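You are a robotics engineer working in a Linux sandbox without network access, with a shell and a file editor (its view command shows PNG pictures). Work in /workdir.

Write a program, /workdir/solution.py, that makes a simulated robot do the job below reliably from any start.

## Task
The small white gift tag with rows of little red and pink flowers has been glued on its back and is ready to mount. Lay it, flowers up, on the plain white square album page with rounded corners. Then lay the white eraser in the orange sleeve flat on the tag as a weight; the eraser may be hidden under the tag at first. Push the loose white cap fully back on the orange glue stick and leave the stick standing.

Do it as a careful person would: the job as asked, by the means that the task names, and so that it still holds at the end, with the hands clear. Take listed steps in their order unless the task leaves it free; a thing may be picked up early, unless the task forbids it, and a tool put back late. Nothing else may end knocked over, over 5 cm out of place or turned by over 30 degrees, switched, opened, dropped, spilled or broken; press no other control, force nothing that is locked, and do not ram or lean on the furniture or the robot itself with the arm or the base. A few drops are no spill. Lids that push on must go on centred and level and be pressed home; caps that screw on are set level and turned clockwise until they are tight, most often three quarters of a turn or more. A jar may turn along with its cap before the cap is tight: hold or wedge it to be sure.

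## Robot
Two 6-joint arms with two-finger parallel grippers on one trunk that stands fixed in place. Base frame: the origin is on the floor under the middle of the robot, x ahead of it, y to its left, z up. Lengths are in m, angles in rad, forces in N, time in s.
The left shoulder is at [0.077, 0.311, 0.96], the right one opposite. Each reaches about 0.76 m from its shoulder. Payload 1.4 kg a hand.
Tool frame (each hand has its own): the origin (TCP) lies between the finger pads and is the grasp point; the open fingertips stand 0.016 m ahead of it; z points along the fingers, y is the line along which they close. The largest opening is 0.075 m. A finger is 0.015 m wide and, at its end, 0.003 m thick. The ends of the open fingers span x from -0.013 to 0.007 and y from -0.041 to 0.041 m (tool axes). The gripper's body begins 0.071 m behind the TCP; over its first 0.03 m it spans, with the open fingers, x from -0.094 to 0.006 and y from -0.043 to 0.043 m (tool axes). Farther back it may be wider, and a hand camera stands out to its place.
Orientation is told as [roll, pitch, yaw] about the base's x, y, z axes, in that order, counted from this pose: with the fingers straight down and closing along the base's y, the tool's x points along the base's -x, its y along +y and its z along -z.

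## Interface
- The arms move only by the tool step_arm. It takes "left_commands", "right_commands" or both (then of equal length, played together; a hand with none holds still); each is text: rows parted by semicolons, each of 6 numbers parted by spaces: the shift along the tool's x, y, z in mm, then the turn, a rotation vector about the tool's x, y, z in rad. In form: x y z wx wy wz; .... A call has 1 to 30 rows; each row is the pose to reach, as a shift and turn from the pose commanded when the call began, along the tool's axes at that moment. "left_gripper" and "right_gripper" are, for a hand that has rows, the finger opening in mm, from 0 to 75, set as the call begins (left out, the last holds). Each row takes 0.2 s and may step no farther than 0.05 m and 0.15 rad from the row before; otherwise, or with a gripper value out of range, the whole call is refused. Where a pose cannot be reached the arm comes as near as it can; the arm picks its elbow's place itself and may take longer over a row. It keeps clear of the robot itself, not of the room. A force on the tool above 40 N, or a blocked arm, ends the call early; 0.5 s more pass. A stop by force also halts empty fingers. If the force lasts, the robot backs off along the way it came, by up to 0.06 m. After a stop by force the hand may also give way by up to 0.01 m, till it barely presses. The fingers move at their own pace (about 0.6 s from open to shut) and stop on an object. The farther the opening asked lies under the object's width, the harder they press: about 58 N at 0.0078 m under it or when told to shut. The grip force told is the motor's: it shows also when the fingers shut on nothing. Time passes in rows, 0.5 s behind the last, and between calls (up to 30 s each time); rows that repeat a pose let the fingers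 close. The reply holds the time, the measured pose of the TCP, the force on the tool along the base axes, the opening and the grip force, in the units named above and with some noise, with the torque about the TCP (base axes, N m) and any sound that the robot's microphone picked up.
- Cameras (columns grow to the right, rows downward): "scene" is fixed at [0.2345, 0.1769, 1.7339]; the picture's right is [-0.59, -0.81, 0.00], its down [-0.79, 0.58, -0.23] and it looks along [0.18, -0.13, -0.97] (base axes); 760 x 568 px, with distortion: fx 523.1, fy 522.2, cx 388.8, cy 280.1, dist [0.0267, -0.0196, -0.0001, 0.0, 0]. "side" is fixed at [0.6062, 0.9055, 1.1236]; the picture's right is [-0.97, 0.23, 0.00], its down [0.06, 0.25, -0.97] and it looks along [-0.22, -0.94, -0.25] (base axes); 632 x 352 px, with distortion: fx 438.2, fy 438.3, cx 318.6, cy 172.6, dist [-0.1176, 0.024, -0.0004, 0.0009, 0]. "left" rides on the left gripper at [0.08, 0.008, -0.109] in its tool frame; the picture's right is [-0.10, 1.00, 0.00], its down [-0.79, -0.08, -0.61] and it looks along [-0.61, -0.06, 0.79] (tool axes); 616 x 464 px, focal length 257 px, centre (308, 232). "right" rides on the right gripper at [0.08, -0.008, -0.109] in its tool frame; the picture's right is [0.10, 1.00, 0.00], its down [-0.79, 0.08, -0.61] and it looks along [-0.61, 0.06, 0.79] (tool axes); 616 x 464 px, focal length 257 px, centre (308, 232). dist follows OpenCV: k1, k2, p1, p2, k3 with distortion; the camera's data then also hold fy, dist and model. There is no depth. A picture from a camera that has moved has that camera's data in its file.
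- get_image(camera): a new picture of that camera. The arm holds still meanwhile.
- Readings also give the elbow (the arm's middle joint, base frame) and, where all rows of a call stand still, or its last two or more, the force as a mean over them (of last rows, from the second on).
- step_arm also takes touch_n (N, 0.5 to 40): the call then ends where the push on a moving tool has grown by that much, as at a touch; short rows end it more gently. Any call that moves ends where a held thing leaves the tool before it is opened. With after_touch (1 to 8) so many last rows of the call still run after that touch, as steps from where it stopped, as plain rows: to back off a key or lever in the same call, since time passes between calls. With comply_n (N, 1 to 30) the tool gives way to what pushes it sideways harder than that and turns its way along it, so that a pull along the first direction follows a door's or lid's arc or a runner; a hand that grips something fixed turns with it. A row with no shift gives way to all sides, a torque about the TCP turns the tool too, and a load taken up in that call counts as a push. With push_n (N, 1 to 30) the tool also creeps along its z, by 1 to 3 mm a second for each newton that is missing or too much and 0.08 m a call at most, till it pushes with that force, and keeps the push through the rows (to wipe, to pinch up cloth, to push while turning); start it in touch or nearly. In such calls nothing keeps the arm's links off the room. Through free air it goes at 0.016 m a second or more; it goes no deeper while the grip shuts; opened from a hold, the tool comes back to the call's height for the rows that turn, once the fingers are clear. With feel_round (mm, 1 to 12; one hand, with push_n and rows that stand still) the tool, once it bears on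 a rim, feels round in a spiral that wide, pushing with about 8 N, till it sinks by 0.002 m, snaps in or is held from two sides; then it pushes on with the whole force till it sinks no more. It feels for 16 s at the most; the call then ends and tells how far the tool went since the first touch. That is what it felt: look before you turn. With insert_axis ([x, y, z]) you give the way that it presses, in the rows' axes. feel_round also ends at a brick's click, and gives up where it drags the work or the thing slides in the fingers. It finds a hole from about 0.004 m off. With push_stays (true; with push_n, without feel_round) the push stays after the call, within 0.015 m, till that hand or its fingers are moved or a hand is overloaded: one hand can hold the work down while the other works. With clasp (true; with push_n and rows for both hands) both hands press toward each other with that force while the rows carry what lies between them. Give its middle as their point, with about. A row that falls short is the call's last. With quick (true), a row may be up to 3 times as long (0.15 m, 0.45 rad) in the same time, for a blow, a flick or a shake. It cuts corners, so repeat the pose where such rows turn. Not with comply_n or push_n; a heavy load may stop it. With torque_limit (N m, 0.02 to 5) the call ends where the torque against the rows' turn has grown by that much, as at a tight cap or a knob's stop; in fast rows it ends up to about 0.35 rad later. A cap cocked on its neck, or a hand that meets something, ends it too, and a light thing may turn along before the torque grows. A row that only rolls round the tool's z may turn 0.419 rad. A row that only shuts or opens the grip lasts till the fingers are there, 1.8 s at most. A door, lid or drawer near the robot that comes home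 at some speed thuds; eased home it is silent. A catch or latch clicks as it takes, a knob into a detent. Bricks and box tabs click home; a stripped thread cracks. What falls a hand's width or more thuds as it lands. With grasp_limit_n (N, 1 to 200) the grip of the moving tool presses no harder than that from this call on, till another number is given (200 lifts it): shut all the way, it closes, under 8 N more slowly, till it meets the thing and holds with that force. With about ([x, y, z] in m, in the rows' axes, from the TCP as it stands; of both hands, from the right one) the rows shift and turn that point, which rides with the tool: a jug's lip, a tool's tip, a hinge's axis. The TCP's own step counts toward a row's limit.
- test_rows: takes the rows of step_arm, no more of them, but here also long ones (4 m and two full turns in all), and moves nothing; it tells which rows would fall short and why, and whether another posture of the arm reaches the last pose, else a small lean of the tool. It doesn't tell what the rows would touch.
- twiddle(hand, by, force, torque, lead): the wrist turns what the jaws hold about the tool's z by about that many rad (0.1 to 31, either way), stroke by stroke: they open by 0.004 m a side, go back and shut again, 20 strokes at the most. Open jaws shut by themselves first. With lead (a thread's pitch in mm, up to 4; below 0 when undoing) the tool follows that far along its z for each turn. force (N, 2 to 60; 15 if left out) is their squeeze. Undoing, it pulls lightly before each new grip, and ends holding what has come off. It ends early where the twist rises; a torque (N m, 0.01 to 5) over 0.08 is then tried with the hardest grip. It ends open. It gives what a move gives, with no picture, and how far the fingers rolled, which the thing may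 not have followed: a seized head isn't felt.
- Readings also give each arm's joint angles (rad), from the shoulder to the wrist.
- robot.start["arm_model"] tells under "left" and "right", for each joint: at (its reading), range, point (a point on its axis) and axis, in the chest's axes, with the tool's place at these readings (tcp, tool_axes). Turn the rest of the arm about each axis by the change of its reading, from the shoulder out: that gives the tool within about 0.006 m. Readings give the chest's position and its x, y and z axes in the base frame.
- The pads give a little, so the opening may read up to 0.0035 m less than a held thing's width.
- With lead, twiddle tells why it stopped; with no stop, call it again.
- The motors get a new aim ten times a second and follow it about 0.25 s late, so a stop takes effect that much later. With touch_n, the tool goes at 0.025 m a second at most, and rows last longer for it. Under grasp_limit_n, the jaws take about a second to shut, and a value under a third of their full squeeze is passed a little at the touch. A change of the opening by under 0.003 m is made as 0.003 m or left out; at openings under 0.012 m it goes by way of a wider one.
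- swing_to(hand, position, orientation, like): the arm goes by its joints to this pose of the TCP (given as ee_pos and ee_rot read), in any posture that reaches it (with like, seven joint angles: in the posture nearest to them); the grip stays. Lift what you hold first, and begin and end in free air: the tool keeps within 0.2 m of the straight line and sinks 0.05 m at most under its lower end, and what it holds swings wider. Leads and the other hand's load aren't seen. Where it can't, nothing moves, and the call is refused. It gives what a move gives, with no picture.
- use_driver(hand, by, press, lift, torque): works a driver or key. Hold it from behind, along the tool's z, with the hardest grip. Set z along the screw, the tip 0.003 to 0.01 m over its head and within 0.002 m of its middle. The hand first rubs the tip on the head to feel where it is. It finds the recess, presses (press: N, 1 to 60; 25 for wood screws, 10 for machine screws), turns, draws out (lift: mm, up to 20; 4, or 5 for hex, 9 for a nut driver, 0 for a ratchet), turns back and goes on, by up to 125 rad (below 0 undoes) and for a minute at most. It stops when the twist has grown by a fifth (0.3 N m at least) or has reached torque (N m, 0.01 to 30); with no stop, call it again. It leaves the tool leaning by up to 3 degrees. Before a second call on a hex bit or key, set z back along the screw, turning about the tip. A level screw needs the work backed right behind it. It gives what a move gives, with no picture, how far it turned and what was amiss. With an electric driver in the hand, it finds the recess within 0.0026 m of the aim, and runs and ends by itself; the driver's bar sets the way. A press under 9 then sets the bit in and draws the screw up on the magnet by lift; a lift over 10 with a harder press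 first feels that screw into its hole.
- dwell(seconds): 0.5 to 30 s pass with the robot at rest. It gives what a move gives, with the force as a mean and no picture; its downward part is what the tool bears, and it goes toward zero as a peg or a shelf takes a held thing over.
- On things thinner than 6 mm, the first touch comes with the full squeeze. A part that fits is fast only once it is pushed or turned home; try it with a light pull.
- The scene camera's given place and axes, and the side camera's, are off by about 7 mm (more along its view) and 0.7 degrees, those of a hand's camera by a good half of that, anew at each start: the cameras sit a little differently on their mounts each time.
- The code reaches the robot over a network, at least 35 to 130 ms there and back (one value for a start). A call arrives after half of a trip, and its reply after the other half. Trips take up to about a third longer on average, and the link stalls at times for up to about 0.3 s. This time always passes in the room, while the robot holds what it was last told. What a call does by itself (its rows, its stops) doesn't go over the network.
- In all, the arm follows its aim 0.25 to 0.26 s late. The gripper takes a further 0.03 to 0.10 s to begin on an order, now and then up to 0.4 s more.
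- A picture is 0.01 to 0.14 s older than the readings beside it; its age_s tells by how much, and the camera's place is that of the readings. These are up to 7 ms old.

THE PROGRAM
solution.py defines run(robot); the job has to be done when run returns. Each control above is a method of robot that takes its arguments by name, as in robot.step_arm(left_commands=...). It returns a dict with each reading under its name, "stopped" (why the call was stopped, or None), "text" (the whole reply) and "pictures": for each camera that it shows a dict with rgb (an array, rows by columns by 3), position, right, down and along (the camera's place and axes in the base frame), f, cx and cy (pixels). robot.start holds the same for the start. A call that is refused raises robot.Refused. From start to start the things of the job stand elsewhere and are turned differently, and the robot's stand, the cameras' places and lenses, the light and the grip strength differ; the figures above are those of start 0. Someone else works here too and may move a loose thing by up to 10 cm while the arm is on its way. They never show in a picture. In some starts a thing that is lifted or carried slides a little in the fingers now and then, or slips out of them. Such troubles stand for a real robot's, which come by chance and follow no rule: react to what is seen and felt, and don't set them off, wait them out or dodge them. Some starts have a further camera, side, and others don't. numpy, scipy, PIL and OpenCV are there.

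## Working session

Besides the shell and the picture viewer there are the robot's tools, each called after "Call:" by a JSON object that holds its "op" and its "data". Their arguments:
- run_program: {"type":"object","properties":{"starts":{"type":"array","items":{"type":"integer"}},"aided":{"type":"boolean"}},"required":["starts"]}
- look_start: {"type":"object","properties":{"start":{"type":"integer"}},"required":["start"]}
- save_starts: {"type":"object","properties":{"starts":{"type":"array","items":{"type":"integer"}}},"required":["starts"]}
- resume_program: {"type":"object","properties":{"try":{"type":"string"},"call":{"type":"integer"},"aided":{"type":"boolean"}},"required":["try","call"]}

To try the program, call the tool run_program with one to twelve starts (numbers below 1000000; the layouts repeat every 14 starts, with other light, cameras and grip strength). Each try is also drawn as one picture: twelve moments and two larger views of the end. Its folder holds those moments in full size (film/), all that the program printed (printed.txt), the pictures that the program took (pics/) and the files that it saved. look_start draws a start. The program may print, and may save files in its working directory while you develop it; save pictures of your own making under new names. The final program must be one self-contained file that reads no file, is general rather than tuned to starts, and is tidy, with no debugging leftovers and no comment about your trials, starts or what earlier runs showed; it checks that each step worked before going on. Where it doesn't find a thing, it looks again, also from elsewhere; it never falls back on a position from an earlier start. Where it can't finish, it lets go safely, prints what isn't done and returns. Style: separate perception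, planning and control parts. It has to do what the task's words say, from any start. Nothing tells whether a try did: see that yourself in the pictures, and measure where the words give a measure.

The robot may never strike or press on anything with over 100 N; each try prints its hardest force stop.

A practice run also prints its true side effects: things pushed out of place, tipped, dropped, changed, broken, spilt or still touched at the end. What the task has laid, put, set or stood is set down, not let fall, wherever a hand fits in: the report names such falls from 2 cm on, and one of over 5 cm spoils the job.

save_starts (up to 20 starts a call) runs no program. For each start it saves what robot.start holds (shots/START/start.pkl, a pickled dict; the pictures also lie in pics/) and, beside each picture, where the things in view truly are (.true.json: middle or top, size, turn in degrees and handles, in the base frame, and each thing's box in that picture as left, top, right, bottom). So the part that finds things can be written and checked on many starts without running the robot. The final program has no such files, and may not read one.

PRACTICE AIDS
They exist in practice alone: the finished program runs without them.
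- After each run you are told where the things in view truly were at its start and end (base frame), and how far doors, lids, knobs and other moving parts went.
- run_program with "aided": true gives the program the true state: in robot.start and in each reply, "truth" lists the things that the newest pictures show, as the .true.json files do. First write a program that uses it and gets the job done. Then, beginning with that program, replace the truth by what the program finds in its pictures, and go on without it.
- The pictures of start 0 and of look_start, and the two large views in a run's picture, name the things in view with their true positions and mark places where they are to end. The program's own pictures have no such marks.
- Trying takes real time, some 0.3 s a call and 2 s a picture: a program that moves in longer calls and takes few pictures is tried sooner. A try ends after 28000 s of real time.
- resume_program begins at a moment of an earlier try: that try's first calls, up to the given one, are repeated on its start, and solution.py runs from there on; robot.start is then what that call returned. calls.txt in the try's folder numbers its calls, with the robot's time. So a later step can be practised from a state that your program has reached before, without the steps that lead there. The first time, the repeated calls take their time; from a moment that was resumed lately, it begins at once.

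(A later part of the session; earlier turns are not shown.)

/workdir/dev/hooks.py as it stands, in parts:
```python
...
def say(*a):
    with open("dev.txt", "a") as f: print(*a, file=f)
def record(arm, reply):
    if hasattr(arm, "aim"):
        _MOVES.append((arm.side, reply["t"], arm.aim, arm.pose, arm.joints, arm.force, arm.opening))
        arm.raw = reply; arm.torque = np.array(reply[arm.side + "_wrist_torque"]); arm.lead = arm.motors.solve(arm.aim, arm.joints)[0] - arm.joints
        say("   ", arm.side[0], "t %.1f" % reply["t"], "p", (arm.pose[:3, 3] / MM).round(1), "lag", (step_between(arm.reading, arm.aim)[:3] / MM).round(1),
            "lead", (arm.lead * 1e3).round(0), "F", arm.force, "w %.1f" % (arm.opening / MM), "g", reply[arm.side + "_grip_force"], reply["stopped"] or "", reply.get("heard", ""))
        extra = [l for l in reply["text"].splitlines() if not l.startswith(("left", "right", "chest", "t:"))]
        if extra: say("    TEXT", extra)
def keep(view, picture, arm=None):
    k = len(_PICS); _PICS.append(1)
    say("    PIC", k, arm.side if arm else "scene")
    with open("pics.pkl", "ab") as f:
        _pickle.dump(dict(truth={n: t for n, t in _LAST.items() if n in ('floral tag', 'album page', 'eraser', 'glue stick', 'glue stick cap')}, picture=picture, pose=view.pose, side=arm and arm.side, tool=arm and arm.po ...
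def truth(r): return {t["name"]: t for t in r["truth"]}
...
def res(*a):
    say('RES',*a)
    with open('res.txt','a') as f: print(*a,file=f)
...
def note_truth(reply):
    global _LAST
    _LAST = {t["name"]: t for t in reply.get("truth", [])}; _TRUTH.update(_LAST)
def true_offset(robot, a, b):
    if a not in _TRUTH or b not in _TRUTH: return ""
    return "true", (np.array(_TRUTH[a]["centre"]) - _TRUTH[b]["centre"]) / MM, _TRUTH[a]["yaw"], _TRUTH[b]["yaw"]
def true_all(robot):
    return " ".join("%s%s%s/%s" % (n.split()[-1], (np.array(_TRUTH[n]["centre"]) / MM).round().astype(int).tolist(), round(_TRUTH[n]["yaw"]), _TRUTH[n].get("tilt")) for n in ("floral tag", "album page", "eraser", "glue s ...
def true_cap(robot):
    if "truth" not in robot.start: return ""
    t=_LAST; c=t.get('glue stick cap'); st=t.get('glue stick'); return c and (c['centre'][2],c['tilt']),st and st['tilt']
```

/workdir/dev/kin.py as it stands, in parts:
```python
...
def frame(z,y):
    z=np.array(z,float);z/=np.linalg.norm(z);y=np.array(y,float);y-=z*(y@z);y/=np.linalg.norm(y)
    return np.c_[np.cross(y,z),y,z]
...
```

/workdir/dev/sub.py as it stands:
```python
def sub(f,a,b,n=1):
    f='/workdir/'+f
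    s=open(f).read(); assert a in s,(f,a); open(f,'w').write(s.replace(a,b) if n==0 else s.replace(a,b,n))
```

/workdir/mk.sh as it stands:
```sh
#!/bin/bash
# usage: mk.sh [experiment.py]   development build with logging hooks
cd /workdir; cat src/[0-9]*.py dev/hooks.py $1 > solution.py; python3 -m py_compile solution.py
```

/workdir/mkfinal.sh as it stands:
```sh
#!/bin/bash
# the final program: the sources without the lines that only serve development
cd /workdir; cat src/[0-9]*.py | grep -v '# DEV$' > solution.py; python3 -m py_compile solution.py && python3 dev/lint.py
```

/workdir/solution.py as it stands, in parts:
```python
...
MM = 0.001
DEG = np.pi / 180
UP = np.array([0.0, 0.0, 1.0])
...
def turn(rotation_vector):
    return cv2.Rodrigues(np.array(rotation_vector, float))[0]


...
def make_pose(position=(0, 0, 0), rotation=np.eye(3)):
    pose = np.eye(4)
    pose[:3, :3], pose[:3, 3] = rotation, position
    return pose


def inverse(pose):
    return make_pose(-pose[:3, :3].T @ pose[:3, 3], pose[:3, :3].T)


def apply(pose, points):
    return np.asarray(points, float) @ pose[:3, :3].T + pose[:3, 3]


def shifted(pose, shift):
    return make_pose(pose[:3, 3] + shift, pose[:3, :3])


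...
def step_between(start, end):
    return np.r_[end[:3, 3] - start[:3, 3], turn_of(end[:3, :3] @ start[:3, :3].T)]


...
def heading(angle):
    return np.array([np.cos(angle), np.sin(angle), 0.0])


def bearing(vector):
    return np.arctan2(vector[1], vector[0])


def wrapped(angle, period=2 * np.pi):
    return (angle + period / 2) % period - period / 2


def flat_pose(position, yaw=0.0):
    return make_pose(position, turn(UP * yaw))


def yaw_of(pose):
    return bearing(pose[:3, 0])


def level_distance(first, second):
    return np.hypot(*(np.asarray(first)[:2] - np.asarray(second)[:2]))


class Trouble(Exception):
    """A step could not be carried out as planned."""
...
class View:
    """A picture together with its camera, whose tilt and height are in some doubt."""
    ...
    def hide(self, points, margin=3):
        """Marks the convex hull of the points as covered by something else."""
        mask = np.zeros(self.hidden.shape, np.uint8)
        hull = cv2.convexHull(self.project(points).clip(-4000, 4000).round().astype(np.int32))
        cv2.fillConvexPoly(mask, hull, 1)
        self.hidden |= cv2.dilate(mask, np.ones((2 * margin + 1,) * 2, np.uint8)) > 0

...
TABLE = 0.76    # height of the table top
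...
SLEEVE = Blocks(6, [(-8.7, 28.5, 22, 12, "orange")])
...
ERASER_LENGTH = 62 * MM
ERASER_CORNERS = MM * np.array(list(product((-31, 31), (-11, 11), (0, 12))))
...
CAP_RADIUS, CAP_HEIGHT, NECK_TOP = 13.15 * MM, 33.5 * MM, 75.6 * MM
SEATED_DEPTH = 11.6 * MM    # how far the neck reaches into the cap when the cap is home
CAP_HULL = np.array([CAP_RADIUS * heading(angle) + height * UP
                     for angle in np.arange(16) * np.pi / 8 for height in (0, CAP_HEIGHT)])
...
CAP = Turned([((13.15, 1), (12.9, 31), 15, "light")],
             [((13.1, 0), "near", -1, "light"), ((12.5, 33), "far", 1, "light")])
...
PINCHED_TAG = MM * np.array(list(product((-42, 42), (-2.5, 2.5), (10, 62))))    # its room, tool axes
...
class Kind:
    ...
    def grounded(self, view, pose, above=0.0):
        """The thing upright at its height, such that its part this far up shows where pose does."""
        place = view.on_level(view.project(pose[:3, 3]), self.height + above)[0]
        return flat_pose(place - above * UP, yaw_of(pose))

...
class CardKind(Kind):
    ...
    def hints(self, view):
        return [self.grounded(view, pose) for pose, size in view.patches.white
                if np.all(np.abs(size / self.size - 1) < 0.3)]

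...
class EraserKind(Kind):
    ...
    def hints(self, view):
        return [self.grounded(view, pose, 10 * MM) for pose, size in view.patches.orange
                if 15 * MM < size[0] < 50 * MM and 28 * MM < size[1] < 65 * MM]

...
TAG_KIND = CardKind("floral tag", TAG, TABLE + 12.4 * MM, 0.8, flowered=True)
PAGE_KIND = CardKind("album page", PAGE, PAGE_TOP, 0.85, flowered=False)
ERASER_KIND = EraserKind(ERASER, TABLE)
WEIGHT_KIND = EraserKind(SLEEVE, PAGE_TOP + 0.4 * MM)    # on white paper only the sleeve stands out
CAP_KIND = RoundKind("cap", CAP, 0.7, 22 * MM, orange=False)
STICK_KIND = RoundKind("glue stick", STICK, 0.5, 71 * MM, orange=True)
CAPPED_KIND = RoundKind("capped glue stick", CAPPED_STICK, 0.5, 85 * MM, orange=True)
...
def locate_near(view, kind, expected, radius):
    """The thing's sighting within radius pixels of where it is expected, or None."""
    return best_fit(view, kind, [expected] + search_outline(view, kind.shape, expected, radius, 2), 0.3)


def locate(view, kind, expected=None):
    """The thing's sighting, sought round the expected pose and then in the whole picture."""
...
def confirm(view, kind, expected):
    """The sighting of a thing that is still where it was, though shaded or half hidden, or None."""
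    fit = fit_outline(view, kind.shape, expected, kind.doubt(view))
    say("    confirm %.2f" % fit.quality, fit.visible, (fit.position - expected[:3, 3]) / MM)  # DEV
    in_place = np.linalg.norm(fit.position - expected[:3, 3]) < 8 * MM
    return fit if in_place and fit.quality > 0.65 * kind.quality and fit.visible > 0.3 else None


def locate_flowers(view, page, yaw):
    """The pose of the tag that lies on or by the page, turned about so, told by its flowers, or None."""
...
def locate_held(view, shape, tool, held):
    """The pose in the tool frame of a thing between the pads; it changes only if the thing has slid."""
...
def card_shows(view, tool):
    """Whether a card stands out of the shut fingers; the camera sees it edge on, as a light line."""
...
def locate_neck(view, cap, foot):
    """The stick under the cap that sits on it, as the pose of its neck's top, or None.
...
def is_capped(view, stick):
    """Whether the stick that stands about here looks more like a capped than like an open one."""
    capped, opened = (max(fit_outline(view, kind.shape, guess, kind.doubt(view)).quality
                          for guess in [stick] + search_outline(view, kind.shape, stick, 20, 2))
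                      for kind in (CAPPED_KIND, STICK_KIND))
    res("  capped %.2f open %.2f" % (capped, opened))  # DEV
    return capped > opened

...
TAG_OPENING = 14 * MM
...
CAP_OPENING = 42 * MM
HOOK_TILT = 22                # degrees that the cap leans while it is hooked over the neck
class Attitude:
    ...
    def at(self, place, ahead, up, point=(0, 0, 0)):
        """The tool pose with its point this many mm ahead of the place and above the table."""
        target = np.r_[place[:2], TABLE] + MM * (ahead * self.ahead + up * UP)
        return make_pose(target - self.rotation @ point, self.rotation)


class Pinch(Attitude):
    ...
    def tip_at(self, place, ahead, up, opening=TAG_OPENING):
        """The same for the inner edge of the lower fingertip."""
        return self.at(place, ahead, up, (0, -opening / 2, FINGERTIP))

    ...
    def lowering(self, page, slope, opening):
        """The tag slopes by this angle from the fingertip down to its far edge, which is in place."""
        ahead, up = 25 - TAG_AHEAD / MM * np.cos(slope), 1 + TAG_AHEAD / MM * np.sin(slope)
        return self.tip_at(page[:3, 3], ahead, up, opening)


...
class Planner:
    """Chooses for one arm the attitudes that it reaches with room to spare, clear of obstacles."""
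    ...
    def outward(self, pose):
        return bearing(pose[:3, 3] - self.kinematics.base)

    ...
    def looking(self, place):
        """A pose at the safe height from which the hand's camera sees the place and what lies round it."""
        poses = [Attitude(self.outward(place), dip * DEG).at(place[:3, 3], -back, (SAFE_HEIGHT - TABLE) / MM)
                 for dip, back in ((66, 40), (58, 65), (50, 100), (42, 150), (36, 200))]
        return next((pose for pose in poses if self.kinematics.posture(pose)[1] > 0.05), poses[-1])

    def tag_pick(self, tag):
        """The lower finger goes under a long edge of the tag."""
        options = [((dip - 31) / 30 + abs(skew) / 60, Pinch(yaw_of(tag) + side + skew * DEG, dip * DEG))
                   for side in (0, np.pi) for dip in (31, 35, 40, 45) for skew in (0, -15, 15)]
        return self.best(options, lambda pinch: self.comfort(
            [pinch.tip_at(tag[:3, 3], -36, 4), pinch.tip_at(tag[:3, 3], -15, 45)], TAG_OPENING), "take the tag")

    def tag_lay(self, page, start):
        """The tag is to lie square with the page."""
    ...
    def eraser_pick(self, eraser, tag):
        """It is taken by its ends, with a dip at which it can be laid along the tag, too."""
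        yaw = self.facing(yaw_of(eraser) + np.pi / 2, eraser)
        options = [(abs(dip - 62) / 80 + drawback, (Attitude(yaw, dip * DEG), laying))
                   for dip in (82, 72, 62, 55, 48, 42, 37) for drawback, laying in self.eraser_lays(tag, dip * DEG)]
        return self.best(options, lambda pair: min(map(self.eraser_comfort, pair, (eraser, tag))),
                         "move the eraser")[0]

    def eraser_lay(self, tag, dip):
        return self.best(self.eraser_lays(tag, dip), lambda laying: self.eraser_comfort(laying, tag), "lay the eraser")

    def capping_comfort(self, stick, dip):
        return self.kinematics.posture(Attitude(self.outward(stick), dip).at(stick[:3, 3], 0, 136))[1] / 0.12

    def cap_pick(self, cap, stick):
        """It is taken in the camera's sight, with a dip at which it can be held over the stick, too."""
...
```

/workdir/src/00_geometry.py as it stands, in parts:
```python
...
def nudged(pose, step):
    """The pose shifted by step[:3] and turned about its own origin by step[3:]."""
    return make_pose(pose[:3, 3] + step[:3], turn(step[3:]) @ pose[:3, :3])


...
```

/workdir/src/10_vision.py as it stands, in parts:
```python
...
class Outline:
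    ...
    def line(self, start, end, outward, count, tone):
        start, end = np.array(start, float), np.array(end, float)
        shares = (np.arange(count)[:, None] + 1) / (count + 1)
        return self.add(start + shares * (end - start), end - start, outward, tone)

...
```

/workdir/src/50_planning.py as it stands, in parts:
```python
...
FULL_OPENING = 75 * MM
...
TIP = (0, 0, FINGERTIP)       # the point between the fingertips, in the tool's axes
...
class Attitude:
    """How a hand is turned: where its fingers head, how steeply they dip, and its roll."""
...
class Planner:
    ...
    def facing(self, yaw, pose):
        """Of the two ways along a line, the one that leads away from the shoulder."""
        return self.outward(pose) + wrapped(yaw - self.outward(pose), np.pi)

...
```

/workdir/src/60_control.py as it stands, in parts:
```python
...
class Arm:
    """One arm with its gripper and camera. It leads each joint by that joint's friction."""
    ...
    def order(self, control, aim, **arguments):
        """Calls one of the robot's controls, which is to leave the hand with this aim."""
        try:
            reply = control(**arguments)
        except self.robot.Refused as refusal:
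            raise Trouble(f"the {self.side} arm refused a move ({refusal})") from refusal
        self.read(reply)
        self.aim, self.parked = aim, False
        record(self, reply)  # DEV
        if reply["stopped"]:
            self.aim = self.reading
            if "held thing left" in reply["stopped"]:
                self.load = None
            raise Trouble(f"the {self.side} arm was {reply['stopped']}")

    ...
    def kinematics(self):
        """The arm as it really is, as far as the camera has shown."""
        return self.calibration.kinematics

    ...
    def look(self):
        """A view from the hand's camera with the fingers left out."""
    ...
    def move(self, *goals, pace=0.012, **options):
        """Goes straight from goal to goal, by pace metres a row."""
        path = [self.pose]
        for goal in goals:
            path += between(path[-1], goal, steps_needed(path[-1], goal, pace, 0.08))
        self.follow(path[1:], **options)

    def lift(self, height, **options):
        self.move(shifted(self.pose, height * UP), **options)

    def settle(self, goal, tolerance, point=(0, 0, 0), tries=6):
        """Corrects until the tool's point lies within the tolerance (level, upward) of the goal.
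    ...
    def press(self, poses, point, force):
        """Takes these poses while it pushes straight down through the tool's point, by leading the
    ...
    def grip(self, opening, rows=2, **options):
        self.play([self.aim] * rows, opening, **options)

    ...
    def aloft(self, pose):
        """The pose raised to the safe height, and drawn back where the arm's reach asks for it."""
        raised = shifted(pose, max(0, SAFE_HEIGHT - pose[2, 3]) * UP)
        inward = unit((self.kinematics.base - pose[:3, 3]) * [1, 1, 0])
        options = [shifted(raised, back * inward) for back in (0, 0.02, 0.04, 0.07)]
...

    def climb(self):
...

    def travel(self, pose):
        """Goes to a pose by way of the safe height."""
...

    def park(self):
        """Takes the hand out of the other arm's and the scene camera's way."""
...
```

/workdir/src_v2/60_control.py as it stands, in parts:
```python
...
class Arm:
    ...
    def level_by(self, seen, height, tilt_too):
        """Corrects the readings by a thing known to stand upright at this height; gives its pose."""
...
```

```bash
cd /workdir && cat > src/70_job.py <<'EOF'

# ======================================================================================
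# The job
# ======================================================================================

class Scene:
    """Where the things were seen last, and the ways to look for them."""

    def __init__(self, robot):
        self.robot, self.places = robot, {}

    def survey(self, *kinds):
        """Notes where the scene camera shows these things."""
        picture = self.robot.get_image(camera="scene")["pictures"]["scene"]
        view = View(picture)
        keep(view, picture)  # DEV
        for kind in kinds:
            sighting = locate(view, kind)
            if sighting:
                self.places[kind] = kind.grounded(view, sighting.pose)
        return view

    def likely_places(self, arm, kind):
        """Places to look for a thing, from the likeliest to a sweep over the arm's side."""
        if kind in self.places:
            yield self.places.pop(kind)
        if arm.load is None:
            arm.park()
        view, base = self.survey(kind), arm.kinematics.base
        if kind in self.places:
            yield self.places.pop(kind)
        yield from sorted(kind.hints(view), key=lambda hint: level_distance(hint[:3, 3], base))[:3]
        for reach, angle in product((0.40, 0.54), (0, 25, -20, 45)):
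            toward_middle = heading(-np.sign(base[1]) * angle * DEG)
            yield flat_pose(base * [1, 1, 0] + reach * toward_middle + kind.height * UP)

    def note(self, arm, kind, sighting):
        """Keeps what a hand's camera has shown, and lets the arm's calibration learn from it."""
        pose = arm.calibration.level_by(arm.joints, sighting.pose, kind.height, kind.levels)
        self.places[kind] = pose
        return pose

    def seek(self, arm, kind):
        """Finds a thing with the hand's camera from above and gives its pose."""
        for place in self.likely_places(arm, kind):
            for _ in range(2):
                arm.travel(self.planner(arm).looking(place))
                sighting = locate(arm.look(), kind, place)
                if not sighting:
                    break
                aimed_at, place = place, self.note(arm, kind, sighting)
                if level_distance(aimed_at[:3, 3], place[:3, 3]) < 0.06:
                    return place
        raise Trouble(f"the {kind.name} is not to be seen")

    def recall(self, arm, kind):
        return self.places[kind] if kind in self.places else self.seek(arm, kind)

    def track(self, arm, kind, view=None, leeway=0.015):
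        """Measures a thing anew from close by and makes sure that it has stayed in place."""
        expected, view = self.places.pop(kind), view or arm.look()
        sighting = (locate_near(view, kind, expected, 25) or locate(view, kind)
                    or confirm(view, kind, expected))
        if not sighting:
            raise Trouble(f"the {kind.name} is no longer in its place")
        pose = self.note(arm, kind, sighting)
        say("  track", kind.name, step_between(expected, pose) * np.repeat([1e3, 57.3], 3))  # DEV
        if level_distance(pose[:3, 3], expected[:3, 3]) > leeway:
            raise Trouble(f"the {kind.name} has moved")
        return pose

    def planner(self, arm):
        """A planner that keeps clear of the stick and, with the left hand, of the cap."""
        standing = [(STICK_KIND, NECK_TOP)] + [(CAP_KIND, CAP_HEIGHT)] * (arm.side == "left")
        return Planner(arm.kinematics, [(self.places[kind][:3, 3], height)
                                        for kind, height in standing if kind in self.places])


class Step:
    """One step of the job. Its `attempt` looks, acts and checks, and raises Trouble to be tried again.

    `aim` tells the step in words, and `opening` is that of the fingers round the thing to take.
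    """

    TRIES = 6
    aim, opening = "", FULL_OPENING

    def __init__(self, scene, arm):
        self.scene, self.arm = scene, arm

    def carry_out(self):
        """Tries till the step has worked, and tells whether it has."""
        reason = None
        for count in range(self.TRIES):
            try:
                if count:
                    self.back_off(start_over=count % 2 == 0)
                self.attempt()
                return True
            except Trouble as trouble:
                reason = trouble
                res("TROUBLE", reason, true_all(self.arm.robot))  # DEV
        with suppress(Trouble):
            self.give_up()
        print(f"Not done: {self.aim}, because {reason}.")
        return False

    def attempt(self):
        raise NotImplementedError

    def back_off(self, start_over):
        """Gets clear after a failure; to start over, it also empties the hand."""
        self.arm.lift(0.02, pace=0.005)
        if start_over:
            self.put_back()

    def give_up(self):
        self.arm.lift(0.02, pace=0.005)
        self.put_back()

    def put_back(self):
        """Sets down what the hand holds where it was taken."""
        arm = self.arm
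        if arm.load is not None:
            arm.climb()
            arm.move(arm.aloft(arm.source), shifted(arm.source, 0.02 * UP))
            arm.move(arm.source, pace=0.004)
            self.release()

    def grasp(self, thing, width, force):
        """Shuts the fingers on the thing that stands between them at this pose."""
        arm = self.arm
        load, source = inverse(arm.pose) @ thing, arm.pose
        load[1, 3] = 0    # the fingers centre it
        arm.grip(0, 6, grasp_limit_n=force)
        if abs(arm.opening - width) > 6 * MM:
            arm.grip(self.opening)
            raise Trouble("the fingers have missed")
        arm.load, arm.source = load, source

    def release(self):
        self.arm.load = None
        self.arm.grip(self.opening, 4)
        self.arm.lift(0.05, pace=0.008, hold=1)

    def check_grip(self):
        if self.arm.opening < 8 * MM:
            self.arm.load = None
            raise Trouble("the load has slipped out of the fingers")

    def look_past_load(self, shape, hull):
        """Measures how the load sits in the hand by now, and gives the view with it left out."""
        self.check_grip()
        arm, view = self.arm, self.arm.look()
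        old = arm.load  # DEV
        arm.load = locate_held(view, shape, arm.pose, arm.load)
        change = step_between(old, arm.load) * np.repeat([1e3, 57.3], 3)  # DEV
        if abs(change).max() > 2.5: res("SLID", change)  # DEV
        view.hide(apply(arm.pose @ arm.load, hull), 2)
        return view


class TagStep(Step):
    aim, opening = "laying the tag on the page", TAG_OPENING

    def __init__(self, scene, arm):
        super().__init__(scene, arm)
        self.twist = 0.0    # how the tag is turned against the hand that holds it
        self.yaw = None     # how it was turned when it was let go
        self.laid = None    # its pose on the page, shifted from the page's middle

    def attempt(self):
        if self.arm.load is None:
            if self.yaw is not None and self.lies_on_page():
                return
            self.scene.survey(TAG_KIND, PAGE_KIND, STICK_KIND, CAP_KIND)
            self.take()
        self.lay()
        if not self.lies_on_page():
            raise Trouble("the tag does not lie on the page")

    def take(self):
        """Slips one finger under the edge that overhangs the eraser, lifts it and pinches."""
        scene, arm = self.scene, self.arm
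        tag = scene.seek(arm, TAG_KIND)
        scene.places[ERASER_KIND] = flat_pose([*tag[:2, 3], TABLE], yaw_of(tag) + np.pi / 2)
        arm.grip(self.opening, 1)
        arm.travel(scene.planner(arm).tag_pick(tag).tip_at(tag, -42, 30))
        tag = scene.track(arm, TAG_KIND, leeway=0.025)
        pinch = scene.planner(arm).tag_pick(tag)
        arm.settle(pinch.tip_at(tag, -36, 4.5), (1.5 * MM, 1.2 * MM))
        tag = scene.track(arm, TAG_KIND)
        arm.settle(pinch.tip_at(tag, -34, 4.5), (1.5 * MM, 1.0 * MM))
        arm.move(pinch.tip_at(tag, -15, 4.5), pace=0.004)
        arm.move(pinch.tip_at(tag, -15, 10), pace=0.003)
        arm.lift(8 * MM, pace=0.003, hold=2, opening=0, grasp_limit_n=10)
        source = arm.pose
        arm.lift(25 * MM, pace=0.006, hold=1)
        if not card_shows(arm.look(), arm.pose):
            raise Trouble("the tag is not between the fingers")
        arm.load, arm.source = np.eye(4), source
        self.twist = yaw_of(scene.places.pop(TAG_KIND)) - pinch.yaw

    def track_page(self, leeway):
        view = self.arm.look()
        view.hide(apply(self.arm.pose, PINCHED_TAG), 2)
        return self.scene.track(self.arm, PAGE_KIND, view, leeway)

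    def lay(self):
        """Sets the tag's far edge on the page, opens and draws the finger out from under it."""
        scene, arm = self.scene, self.arm
        scene.survey(PAGE_KIND)
        page = scene.recall(arm, PAGE_KIND)
        pinch = scene.planner(arm).tag_lay(page, arm.pose)
        arm.move(shifted(pinch.laying(page, 25), -0.02 * pinch.ahead), hold=1)
        page = self.track_page(0.04)
        pinch = scene.planner(arm).tag_lay(page, arm.pose)
        arm.move(pinch.laying(page, 9), pace=0.006, hold=1)
        page = self.track_page(0.015)
        arm.settle(pinch.laying(page), (1.5 * MM, 1.5 * MM), TIP)
        arm.load, self.yaw = None, pinch.yaw + self.twist
        arm.grip(8 * MM, 3)
        arm.move(pinch.lowering(page, 14 * DEG, self.opening), pinch.tip_at(page, -38, 11),
                 pace=0.003, opening=self.opening)
        arm.move(pinch.tip_at(page, -46, 40))

    def lies_on_page(self):
        self.arm.grip(FULL_OPENING, 1)
        page = self.scene.seek(self.arm, PAGE_KIND)
        tag = locate_flowers(self.arm.look(), page, self.yaw)
        if tag is None or level_distance(tag[:3, 3], page[:3, 3]) > 0.018:
            return False
        self.laid = shifted(tag, -page[:3, 3])
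        res("tag on page", self.laid[:2, 3] / MM, round(wrapped(yaw_of(tag) - yaw_of(page), np.pi / 2) / DEG), true_offset(self.arm.robot, "floral tag", "album page"))  # DEV
        return True

    def back_off(self, start_over):
        """The tag stays in the hand, since it is hard to take again."""
        super().back_off(start_over=False)

    def release(self):
        arm = self.arm
        arm.load = None
        arm.grip(self.opening, 3)
        arm.move(shifted(arm.pose, -0.025 * heading(bearing(arm.pose[:3, 2]))), pace=0.004)


class EraserStep(Step):
    aim, opening = "laying the eraser on the tag", FULL_OPENING

    def __init__(self, scene, arm, laid_tag):
        super().__init__(scene, arm)
        self.laid_tag = laid_tag
        self.dip = None    # of the fingers that hold the eraser

    def tag(self):
        return shifted(self.laid_tag, self.scene.recall(self.arm, PAGE_KIND)[:3, 3])

    def attempt(self):
        if self.arm.load is None:
            self.take()
        self.lay()
        self.inspect()

    def take(self):
        scene, arm = self.scene, self.arm
        arm.grip(self.opening, 1)
        tag, eraser = self.tag(), scene.seek(arm, ERASER_KIND)
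        arm.move(scene.planner(arm).eraser_pick(eraser, tag).at(eraser, 0, 50), hold=1)
        eraser = scene.track(arm, ERASER_KIND)
        taking = scene.planner(arm).eraser_pick(eraser, tag)
        arm.settle(taking.at(eraser, 2, 17, TIP), (2 * MM, 3 * MM), TIP)
        eraser = scene.track(arm, ERASER_KIND)
        arm.settle(taking.at(eraser, 2, 5.5, TIP), (1.5 * MM, 1.2 * MM), TIP)
        self.grasp(eraser, ERASER_LENGTH, 15)
        self.dip = taking.dip
        arm.lift(20 * MM, pace=0.006, hold=1)
        self.look_past_load(SLEEVE, ERASER_CORNERS)

    def lay(self):
        """Lowers the eraser in steps, and at each looks anew at it and at the page."""
        scene, arm = self.scene, self.arm
        laying = scene.planner(arm).eraser_lay(self.tag(), self.dip)

        def over_tag(up):
            yaw = bearing(laying.rotation @ arm.load[:3, 0])
            return flat_pose(self.tag()[:3, 3] + up * MM * UP, yaw) @ inverse(arm.load)

        for up, pace, leeway in ((25, 0.012, 0.025), (10, 0.005, 0.015)):
            arm.move(over_tag(up), pace=pace, hold=1)
            scene.track(arm, PAGE_KIND, self.look_past_load(SLEEVE, ERASER_CORNERS), leeway)
            res("  eraser z", (apply(arm.pose @ arm.load, 6 * MM * UP) - scene.places[PAGE_KIND][:3, 3]) / MM, true_offset(arm.robot, "eraser", "album page")[1:2])  # DEV
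        arm.settle(over_tag(2), (1.5 * MM, 1.2 * MM), arm.load[:3, 3])
        scene.places[ERASER_KIND] = arm.pose @ arm.load
        self.release()

    def inspect(self):
        """Makes sure that the eraser lies flat in the middle of the tag."""
        view = self.arm.look()
        weight = locate_near(view, WEIGHT_KIND, self.scene.places[ERASER_KIND], 45)
        if not weight:
            raise Trouble("the eraser does not lie flat where it was laid")
        view.hide(apply(weight.pose, ERASER_CORNERS))
        self.scene.track(self.arm, PAGE_KIND, view)
        res("eraser", (weight.position - self.tag()[:3, 3]) / MM, true_offset(self.arm.robot, "eraser", "floral tag"))  # DEV
        if level_distance(weight.position, self.tag()[:3, 3]) > 0.012:
            raise Trouble("the eraser does not lie on the tag")


class CapStep(Step):
    aim, opening = "pushing the cap on the glue stick", CAP_OPENING

    def __init__(self, scene, arm):
        super().__init__(scene, arm)
        self.dip = self.yaw = None    # of the fingers that hold the cap over the stick
        self.hooked = self.home = False

    @property
    def engaged(self):
        """Whether the held cap is on the neck, so that lifting it may lift the stick."""
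        return self.hooked and self.arm.load is not None

    @property
    def mouth(self):
        """The middle of the cap's opening, in the tool frame."""
        return self.arm.load[:3, 3]

    def attempt(self):
        if not self.home:
            if self.arm.load is None:
                self.take()
            if not self.engaged:
                self.hook()
            self.work_on()
            self.press_home()
        self.inspect()

    def take(self):
        scene, arm = self.scene, self.arm
        self.hooked = False
        arm.grip(self.opening, 1)
        scene.survey(STICK_KIND, CAP_KIND)
        stick, cap = scene.seek(arm, STICK_KIND), scene.seek(arm, CAP_KIND)
        taking = scene.planner(arm).cap_pick(cap, stick)
        arm.move(taking.at(cap, 0, 110), taking.at(cap, 0, 60), hold=1)
        arm.settle(taking.at(scene.track(arm, CAP_KIND), -1.5, 28), (1.2 * MM, 2 * MM))
        cap = scene.track(arm, CAP_KIND, leeway=0.005)
        self.grasp(flat_pose(cap[:3, 3], taking.yaw), 2 * CAP_RADIUS, 30)
        self.dip = taking.dip
        self.look_past_load(CAP, CAP_HULL)

    def cap_at(self, place, ahead=0, up=0, tilt=(0, 0)):
        """The tool pose with the cap's mouth this many mm from the place, and its left edge raised
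        and its near edge dipped by so many degrees."""
        mouth = place + MM * (ahead * heading(self.yaw) + up * UP)
        rotation = turn(UP * self.yaw) @ turn([tilt[0] * DEG, -tilt[1] * DEG, 0])
        return make_pose(mouth, rotation) @ inverse(self.arm.load)

    def track_neck(self, leeway):
        stick = self.scene.track(self.arm, STICK_KIND, self.look_past_load(CAP, CAP_HULL), leeway)
        return apply(stick, NECK_TOP * UP)

    def hook(self):
        """The cap fits too closely to be aimed on straight. Its near edge is dipped and drawn
        against the neck, which centres the stick, and then it is turned level."""
        arm, planner, dipped = self.arm, self.scene.planner(self.arm), (0, HOOK_TILT)
        stick = self.scene.recall(arm, STICK_KIND)
        if planner.capping_comfort(stick, self.dip) < 0:
            raise Trouble("the cap is not held so that it reaches the stick")
        self.yaw = planner.outward(stick)
        top = self.cap_at(apply(stick, NECK_TOP * UP), 0, 32)
        arm.move(shifted(arm.pose, max(0, top[2, 3] - arm.pose[2, 3] - 0.01) * UP), top, hold=1)
        arm.move(self.cap_at(self.track_neck(0.025), -7, 12, dipped), pace=0.005, hold=1)
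        for _ in range(5):
            neck = self.track_neck(0.015)
            goal = self.cap_at(neck, -7, 2, dipped)
            miss = (apply(goal, self.mouth) - apply(arm.pose, self.mouth)) @ turn(self.yaw * UP)
            res("  over neck", miss / MM, true_offset(arm.robot, "glue stick cap", "glue stick")[1:2])  # DEV
            if np.all(np.abs(miss) < (3 * MM, 1.2 * MM, 1.5 * MM)):
                break
            arm.settle(goal, (1.5 * MM, 1 * MM), self.mouth, 3)
        arm.move(self.cap_at(neck, 4, 1.5, dipped), pace=0.002)
        self.hooked = True
        levelling = ((4, -1.5, 15), (3, -3, 10), (1.5, -5, 5), (0, -6, 0))
        arm.move(*(self.cap_at(neck, ahead, up, (0, tilt)) for ahead, up, tilt in levelling),
                 pace=0.002)

    def seat(self):
        """How far the neck reaches into the held cap, and how far it is off the cap's middle."""
        self.check_grip()
        cap = self.arm.pose @ self.arm.load
        neck = locate_neck(self.arm.look(), cap, self.scene.places[STICK_KIND][:3, 3])
        if neck is None:
            self.hooked = False
            raise Trouble("the stick is not to be seen under the cap")
        self.scene.places[STICK_KIND] = flat_pose([*apply(neck, -NECK_TOP * UP)[:2], TABLE])
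        mouth = apply(inverse(neck), cap[:3, 3])
        res("  seat", -mouth / MM, "tilt", turn(-self.yaw * UP) @ neck[:3, 2] / DEG * [1, 1, 0], "z %.1f" % ((TABLE + NECK_TOP - cap[2, 3]) / MM), self.arm.sounds, true_cap(self.arm.robot))  # DEV
        return -mouth[2], np.hypot(*mouth[:2])

    def above_foot(self):
        """The place at the height of the cap's mouth that lies right above the stick's foot."""
        return np.r_[self.scene.places[STICK_KIND][:2, 3], apply(self.arm.pose, self.mouth)[2]]

    def push(self, force, rock=0):
        """Pushes from right above the stick's foot, while the cap rocks round by some degrees."""
        tilts = [rock * heading(angle * DEG)[:2] for angle in range(0, 361, 30)] if rock else []
        poses = [self.cap_at(self.above_foot(), tilt=tilt) for tilt in [(0, 0), *tilts, (0, 0)]]
        self.arm.press(poses, self.mouth, force)

    def work_on(self):
        """Works the cap over the neck with a light push. If it won't go, it is lifted off."""
        arm = self.arm
        arm.sounds = ""
        depth, off_centre = self.seat()
        for force, rock in ((2.5, 0), (3.5, 0), (3, 5), (4, 7), (6, 0), (4, 7)):
            if off_centre > 2.5 * MM:
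                arm.lift(4 * MM, pace=0.003)
                arm.settle(self.cap_at(self.above_foot()), (1 * MM, 2 * MM), self.mouth, 3)
            self.push(force, rock)
            depth, off_centre = self.seat()
            if depth > 5 * MM:
                return
        self.push(0)
        resting = arm.pose
        arm.lift(10 * MM, pace=0.003)
        self.hooked = self.seat()[0] > -4 * MM
        if self.hooked:
            arm.move(resting, pace=0.003)
        raise Trouble("the cap does not go over the neck")

    def press_home(self):
        """Pushes harder step by step till the cap snaps home, and eases off before it lets go."""
        for force in (5, 9, 12, 15, 18, 21):
            self.push(force)
            depth = self.seat()[0]
            if "snap" in self.arm.sounds:
                break
        self.push(force / 2)
        self.seat()
        self.push(0.5)
        if "snap" not in self.arm.sounds and depth < SEATED_DEPTH - 1 * MM:
            raise Trouble("the cap does not go home")
        self.scene.places[CAPPED_KIND] = self.scene.places.pop(STICK_KIND)
        self.home = True
        self.release()

    def inspect(self):
        """Makes sure that the stick stands with the cap on it."""
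        stick = self.scene.seek(self.arm, CAPPED_KIND)
        if not is_capped(self.arm.look(), stick):
            self.scene.places[STICK_KIND], self.home = stick, False
            raise Trouble("the cap is not on the stick")

    def back_off(self, start_over):
        if not self.engaged:
            super().back_off(start_over)

    def give_up(self):
        """A cap that is on the neck is left there."""
        if self.engaged:
            self.push(0.5)
            self.release()
        else:
            super().give_up()


def clear_away(arm):
    """Parks the arm, with a second try from a little higher if it is held up."""
    for _ in range(2):
        with suppress(Trouble):
            return arm.park()
        with suppress(Trouble):
            arm.lift(0.03)
    print(f"Not done: taking the {arm.side} hand clear.")


def run(robot):
    robot = spy(robot)  # DEV
    scene, left, right = Scene(robot), Arm(robot, "left"), Arm(robot, "right")
    clear_away(right)
    tag_step = TagStep(scene, left)
    if tag_step.carry_out():
        EraserStep(scene, left, tag_step.laid).carry_out()
    else:
        print(f"Not done: {EraserStep.aim}, because the tag is not on the page.")
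    clear_away(left)
    CapStep(scene, right).carry_out()
    clear_away(right)
    scene.survey()  # DEV
    res("END", true_all(robot))  # DEV
EOF
python3 - <<'EOF'
import sys; sys.path.insert(0,'/workdir/dev')
from sub import sub
sub('dev/hooks.py','''    if hasattr(arm, "aim"):
''','''    arm.force = np.array(reply[arm.side + "_force"])
    if hasattr(arm, "aim"):
''')
open('/workdir/dev/hooks.py','a').write('''
class spy:
    def __init__(self, robot): self._r = robot
    def __getattr__(self, n): return getattr(self._r, n)
    def get_image(self, **k):
        reply = self._r.get_image(**k); note_truth(reply); return reply
''')
sub('src/60_control.py','''raise Trouble(f"the {self.side} arm was {reply['stopped']}")''','''raise Trouble(f"the {self.side} arm did not get through ({reply['stopped']})")''')
EOF
./mkfinal.sh; grep -nE '^.{101,}$' solution.py | cut -c1-140
```

```text
1705 lines; longer than 100: [724, 1306]
used once: []
undefined: []
unused in outline {'eye'}
unused in outline {'eye'}
unused in back_off {'start_over'}
724:    """Whether a card stands out of the shut fingers; the camera sees it edge on, as a light line."""
1306:    """One step of the job. Its `attempt` looks, acts and checks, and raises Trouble to be tried again.
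```

```bash
cd /workdir && python3 - <<'EOF'
import sys; sys.path.insert(0,'/workdir/dev')
from sub import sub
sub('src/30_finding.py','''"""Whether a card stands out of the shut fingers; the camera sees it edge on, as a light line."""''','''"""Whether a card stands out of the shut fingers; seen edge on, it is a light line."""''')
j='src/70_job.py'
sub(j,'''    """One step of the job. Its `attempt` looks, acts and checks, and raises Trouble to be tried again.

    `aim` tells the step in words, and `opening` is that of the fingers round the thing to take.
''','''    """One step of the job.

    Its `attempt` looks, acts and checks, and raises Trouble in order to be tried again. `aim` tells
    the step in words, and `opening` is that of the fingers round the thing to take.
''')
sub(j,'''    """Parks the arm, with a second try from a little higher if it is held up."""
    for _ in range(2):
        with suppress(Trouble):
            return arm.park()
        with suppress(Trouble):
            arm.lift(0.03)
    print(f"Not done: taking the {arm.side} hand clear.")
''','''    """Parks the arm; if it is held up on the way, it rises a little and tries once more."""
    try:
        arm.park()
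    except Trouble:
        with suppress(Trouble):
            arm.lift(0.03)
            arm.park()
    if not arm.parked:
        print(f"Not done: taking the {arm.side} hand clear.")
''')
EOF
cat > dev/x3.py <<'EOF'
# fault injection, chosen by layout
PAGES=[(501,-4),(464,-14),(594,105),(531,76),(586,-77),(452,8),(531,-38),(446,28),(571,95),(499,16),(482,-49),(523,34),(674,-7),(559,62)]
def layout(robot):
    p=np.array(truth(robot.start)['album page']['centre'][:2])/MM
    return int(np.argmin([np.linalg.norm(p-q) for q in PAGES]))
def once(cls,name,before=None,after=None,nth=1):
    orig=getattr(cls,name); n=[0]
    def f(self,*a,**k):
        n[0]+=1; hit=n[0]==nth
        if hit and before: before(self,*a)
        r=orig(self,*a,**k)
        if hit and after: r=after(self,r) if after(self,r,probe=True) else r
        return r
    setattr(cls,name,f)
def drop(arm,wide=75*MM):
    res('INJECT drop at',(arm.pose[:3,3]/MM).round()); arm.grip(wide,4); arm.grip(0,5); arm.look(); res('   now',true_all(arm.robot))
def drop_eraser(share,up=25,off=(0,0)):
    def f(s):
        a=s.arm; laying=s.scene.planner(a).eraser_lay(s.tag(),s.dip)
        goal=flat_pose(s.tag()[:3,3]+up*MM*UP+np.r_[off,0]*MM,bearing(laying.rotation@a.load[:3,0]))@inverse(a.load)
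        a.move(nudged(a.pose,step_between(a.pose,goal)*share),hold=1)
        res('INJECT drop at',(a.pose[:3,3]/MM).round()); a.grip(75*MM,4); a.lift(.01); a.grip(0,5); a.look(); res('   now',true_all(a.robot))
    once(EraserStep,'lay',f)
def shift(kind,d):
    def f(s,*a):
        res('INJECT shift',kind.name); s.scene.places[kind]=shifted(s.scene.places[kind],np.r_[d,0]*MM)
    return f
def seek_off(kind,d):
    orig=Scene.seek; n=[0]
    def f(self,arm,k):
        r=orig(self,arm,k)
        if k is kind and not n[0]:
            n[0]=1; res('INJECT shift',kind.name); r=self.places[k]=shifted(r,np.r_[d,0]*MM)
        return r
    Scene.seek=f
def survey_off(kind,d,nth):
    orig=Scene.survey; n=[0]
    def f(self,*k):
        r=orig(self,*k); n[0]+=1
        if n[0]==nth: res('INJECT shift',kind.name); self.places[kind]=shifted(self.places[kind],np.r_[d,0]*MM)
        return r
    Scene.survey=f
def on_side(s):
    a=s.arm; e=s.scene.seek(a,ERASER_KIND); yaw=s.scene.planner(a).facing(yaw_of(e)+np.pi/2,e)
    t=Attitude(yaw,100*DEG); a.move(t.at(e,0,50),hold=1); e=s.scene.track(a,ERASER_KIND); a.settle(t.at(e,0,4,TIP),(1.5*MM,1.2*MM),TIP)
    s.grasp(e,ERASER_LENGTH,15); a.lift(.02); mid=apply(a.load,6*MM*UP)
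    a.move(Attitude(yaw,30*DEG).at(e,0,30,mid)); a.settle(Attitude(yaw,30*DEG).at(e,0,14,mid),(2*MM,1*MM),mid); s.release(); a.look(); res('INJECT on side',true_all(a.robot))
def mid_drop(cls,name,kind,wide,up=0):
    def f(s,*a):
        arm=s.arm; arm.lift(up+.001); goal=s.scene.places[kind][:3,3]
        arm.move(shifted(arm.pose,(goal-arm.pose[:3,3])*[.4,.4,0]),hold=1); drop(arm,wide)
    once(cls,name,f)
_run=run
def run(robot):
    k=layout(robot)
    if k==0: drop_eraser(.5)
    if k==1: drop_eraser(1,off=(10,45))
    if k==2: drop_eraser(1,off=(5,5))
    if k==3: drop_eraser(1,off=(25,10))
    if k==5: survey_off(PAGE_KIND,(60,60),2); once(CapStep,'hook',shift(STICK_KIND,(-50,60)))
    if k==6: seek_off(TAG_KIND,(-40,50)); seek_off(CAP_KIND,(20,-70)); once(EraserStep,'lay',shift(PAGE_KIND,(50,60)))
    if k==7: once(EraserStep,'take',on_side)
    if k==8: mid_drop(TagStep,'lay',PAGE_KIND,30*MM)
    if k==11: mid_drop(CapStep,'hook',STICK_KIND,42*MM,.08)
    _run(robot)
EOF
./mkfinal.sh; ./mk.sh dev/x3.py
```

```text
1708 lines; longer than 100: []
used once: []
undefined: []
unused in outline {'eye'}
unused in outline {'eye'}
unused in back_off {'start_over'}
```

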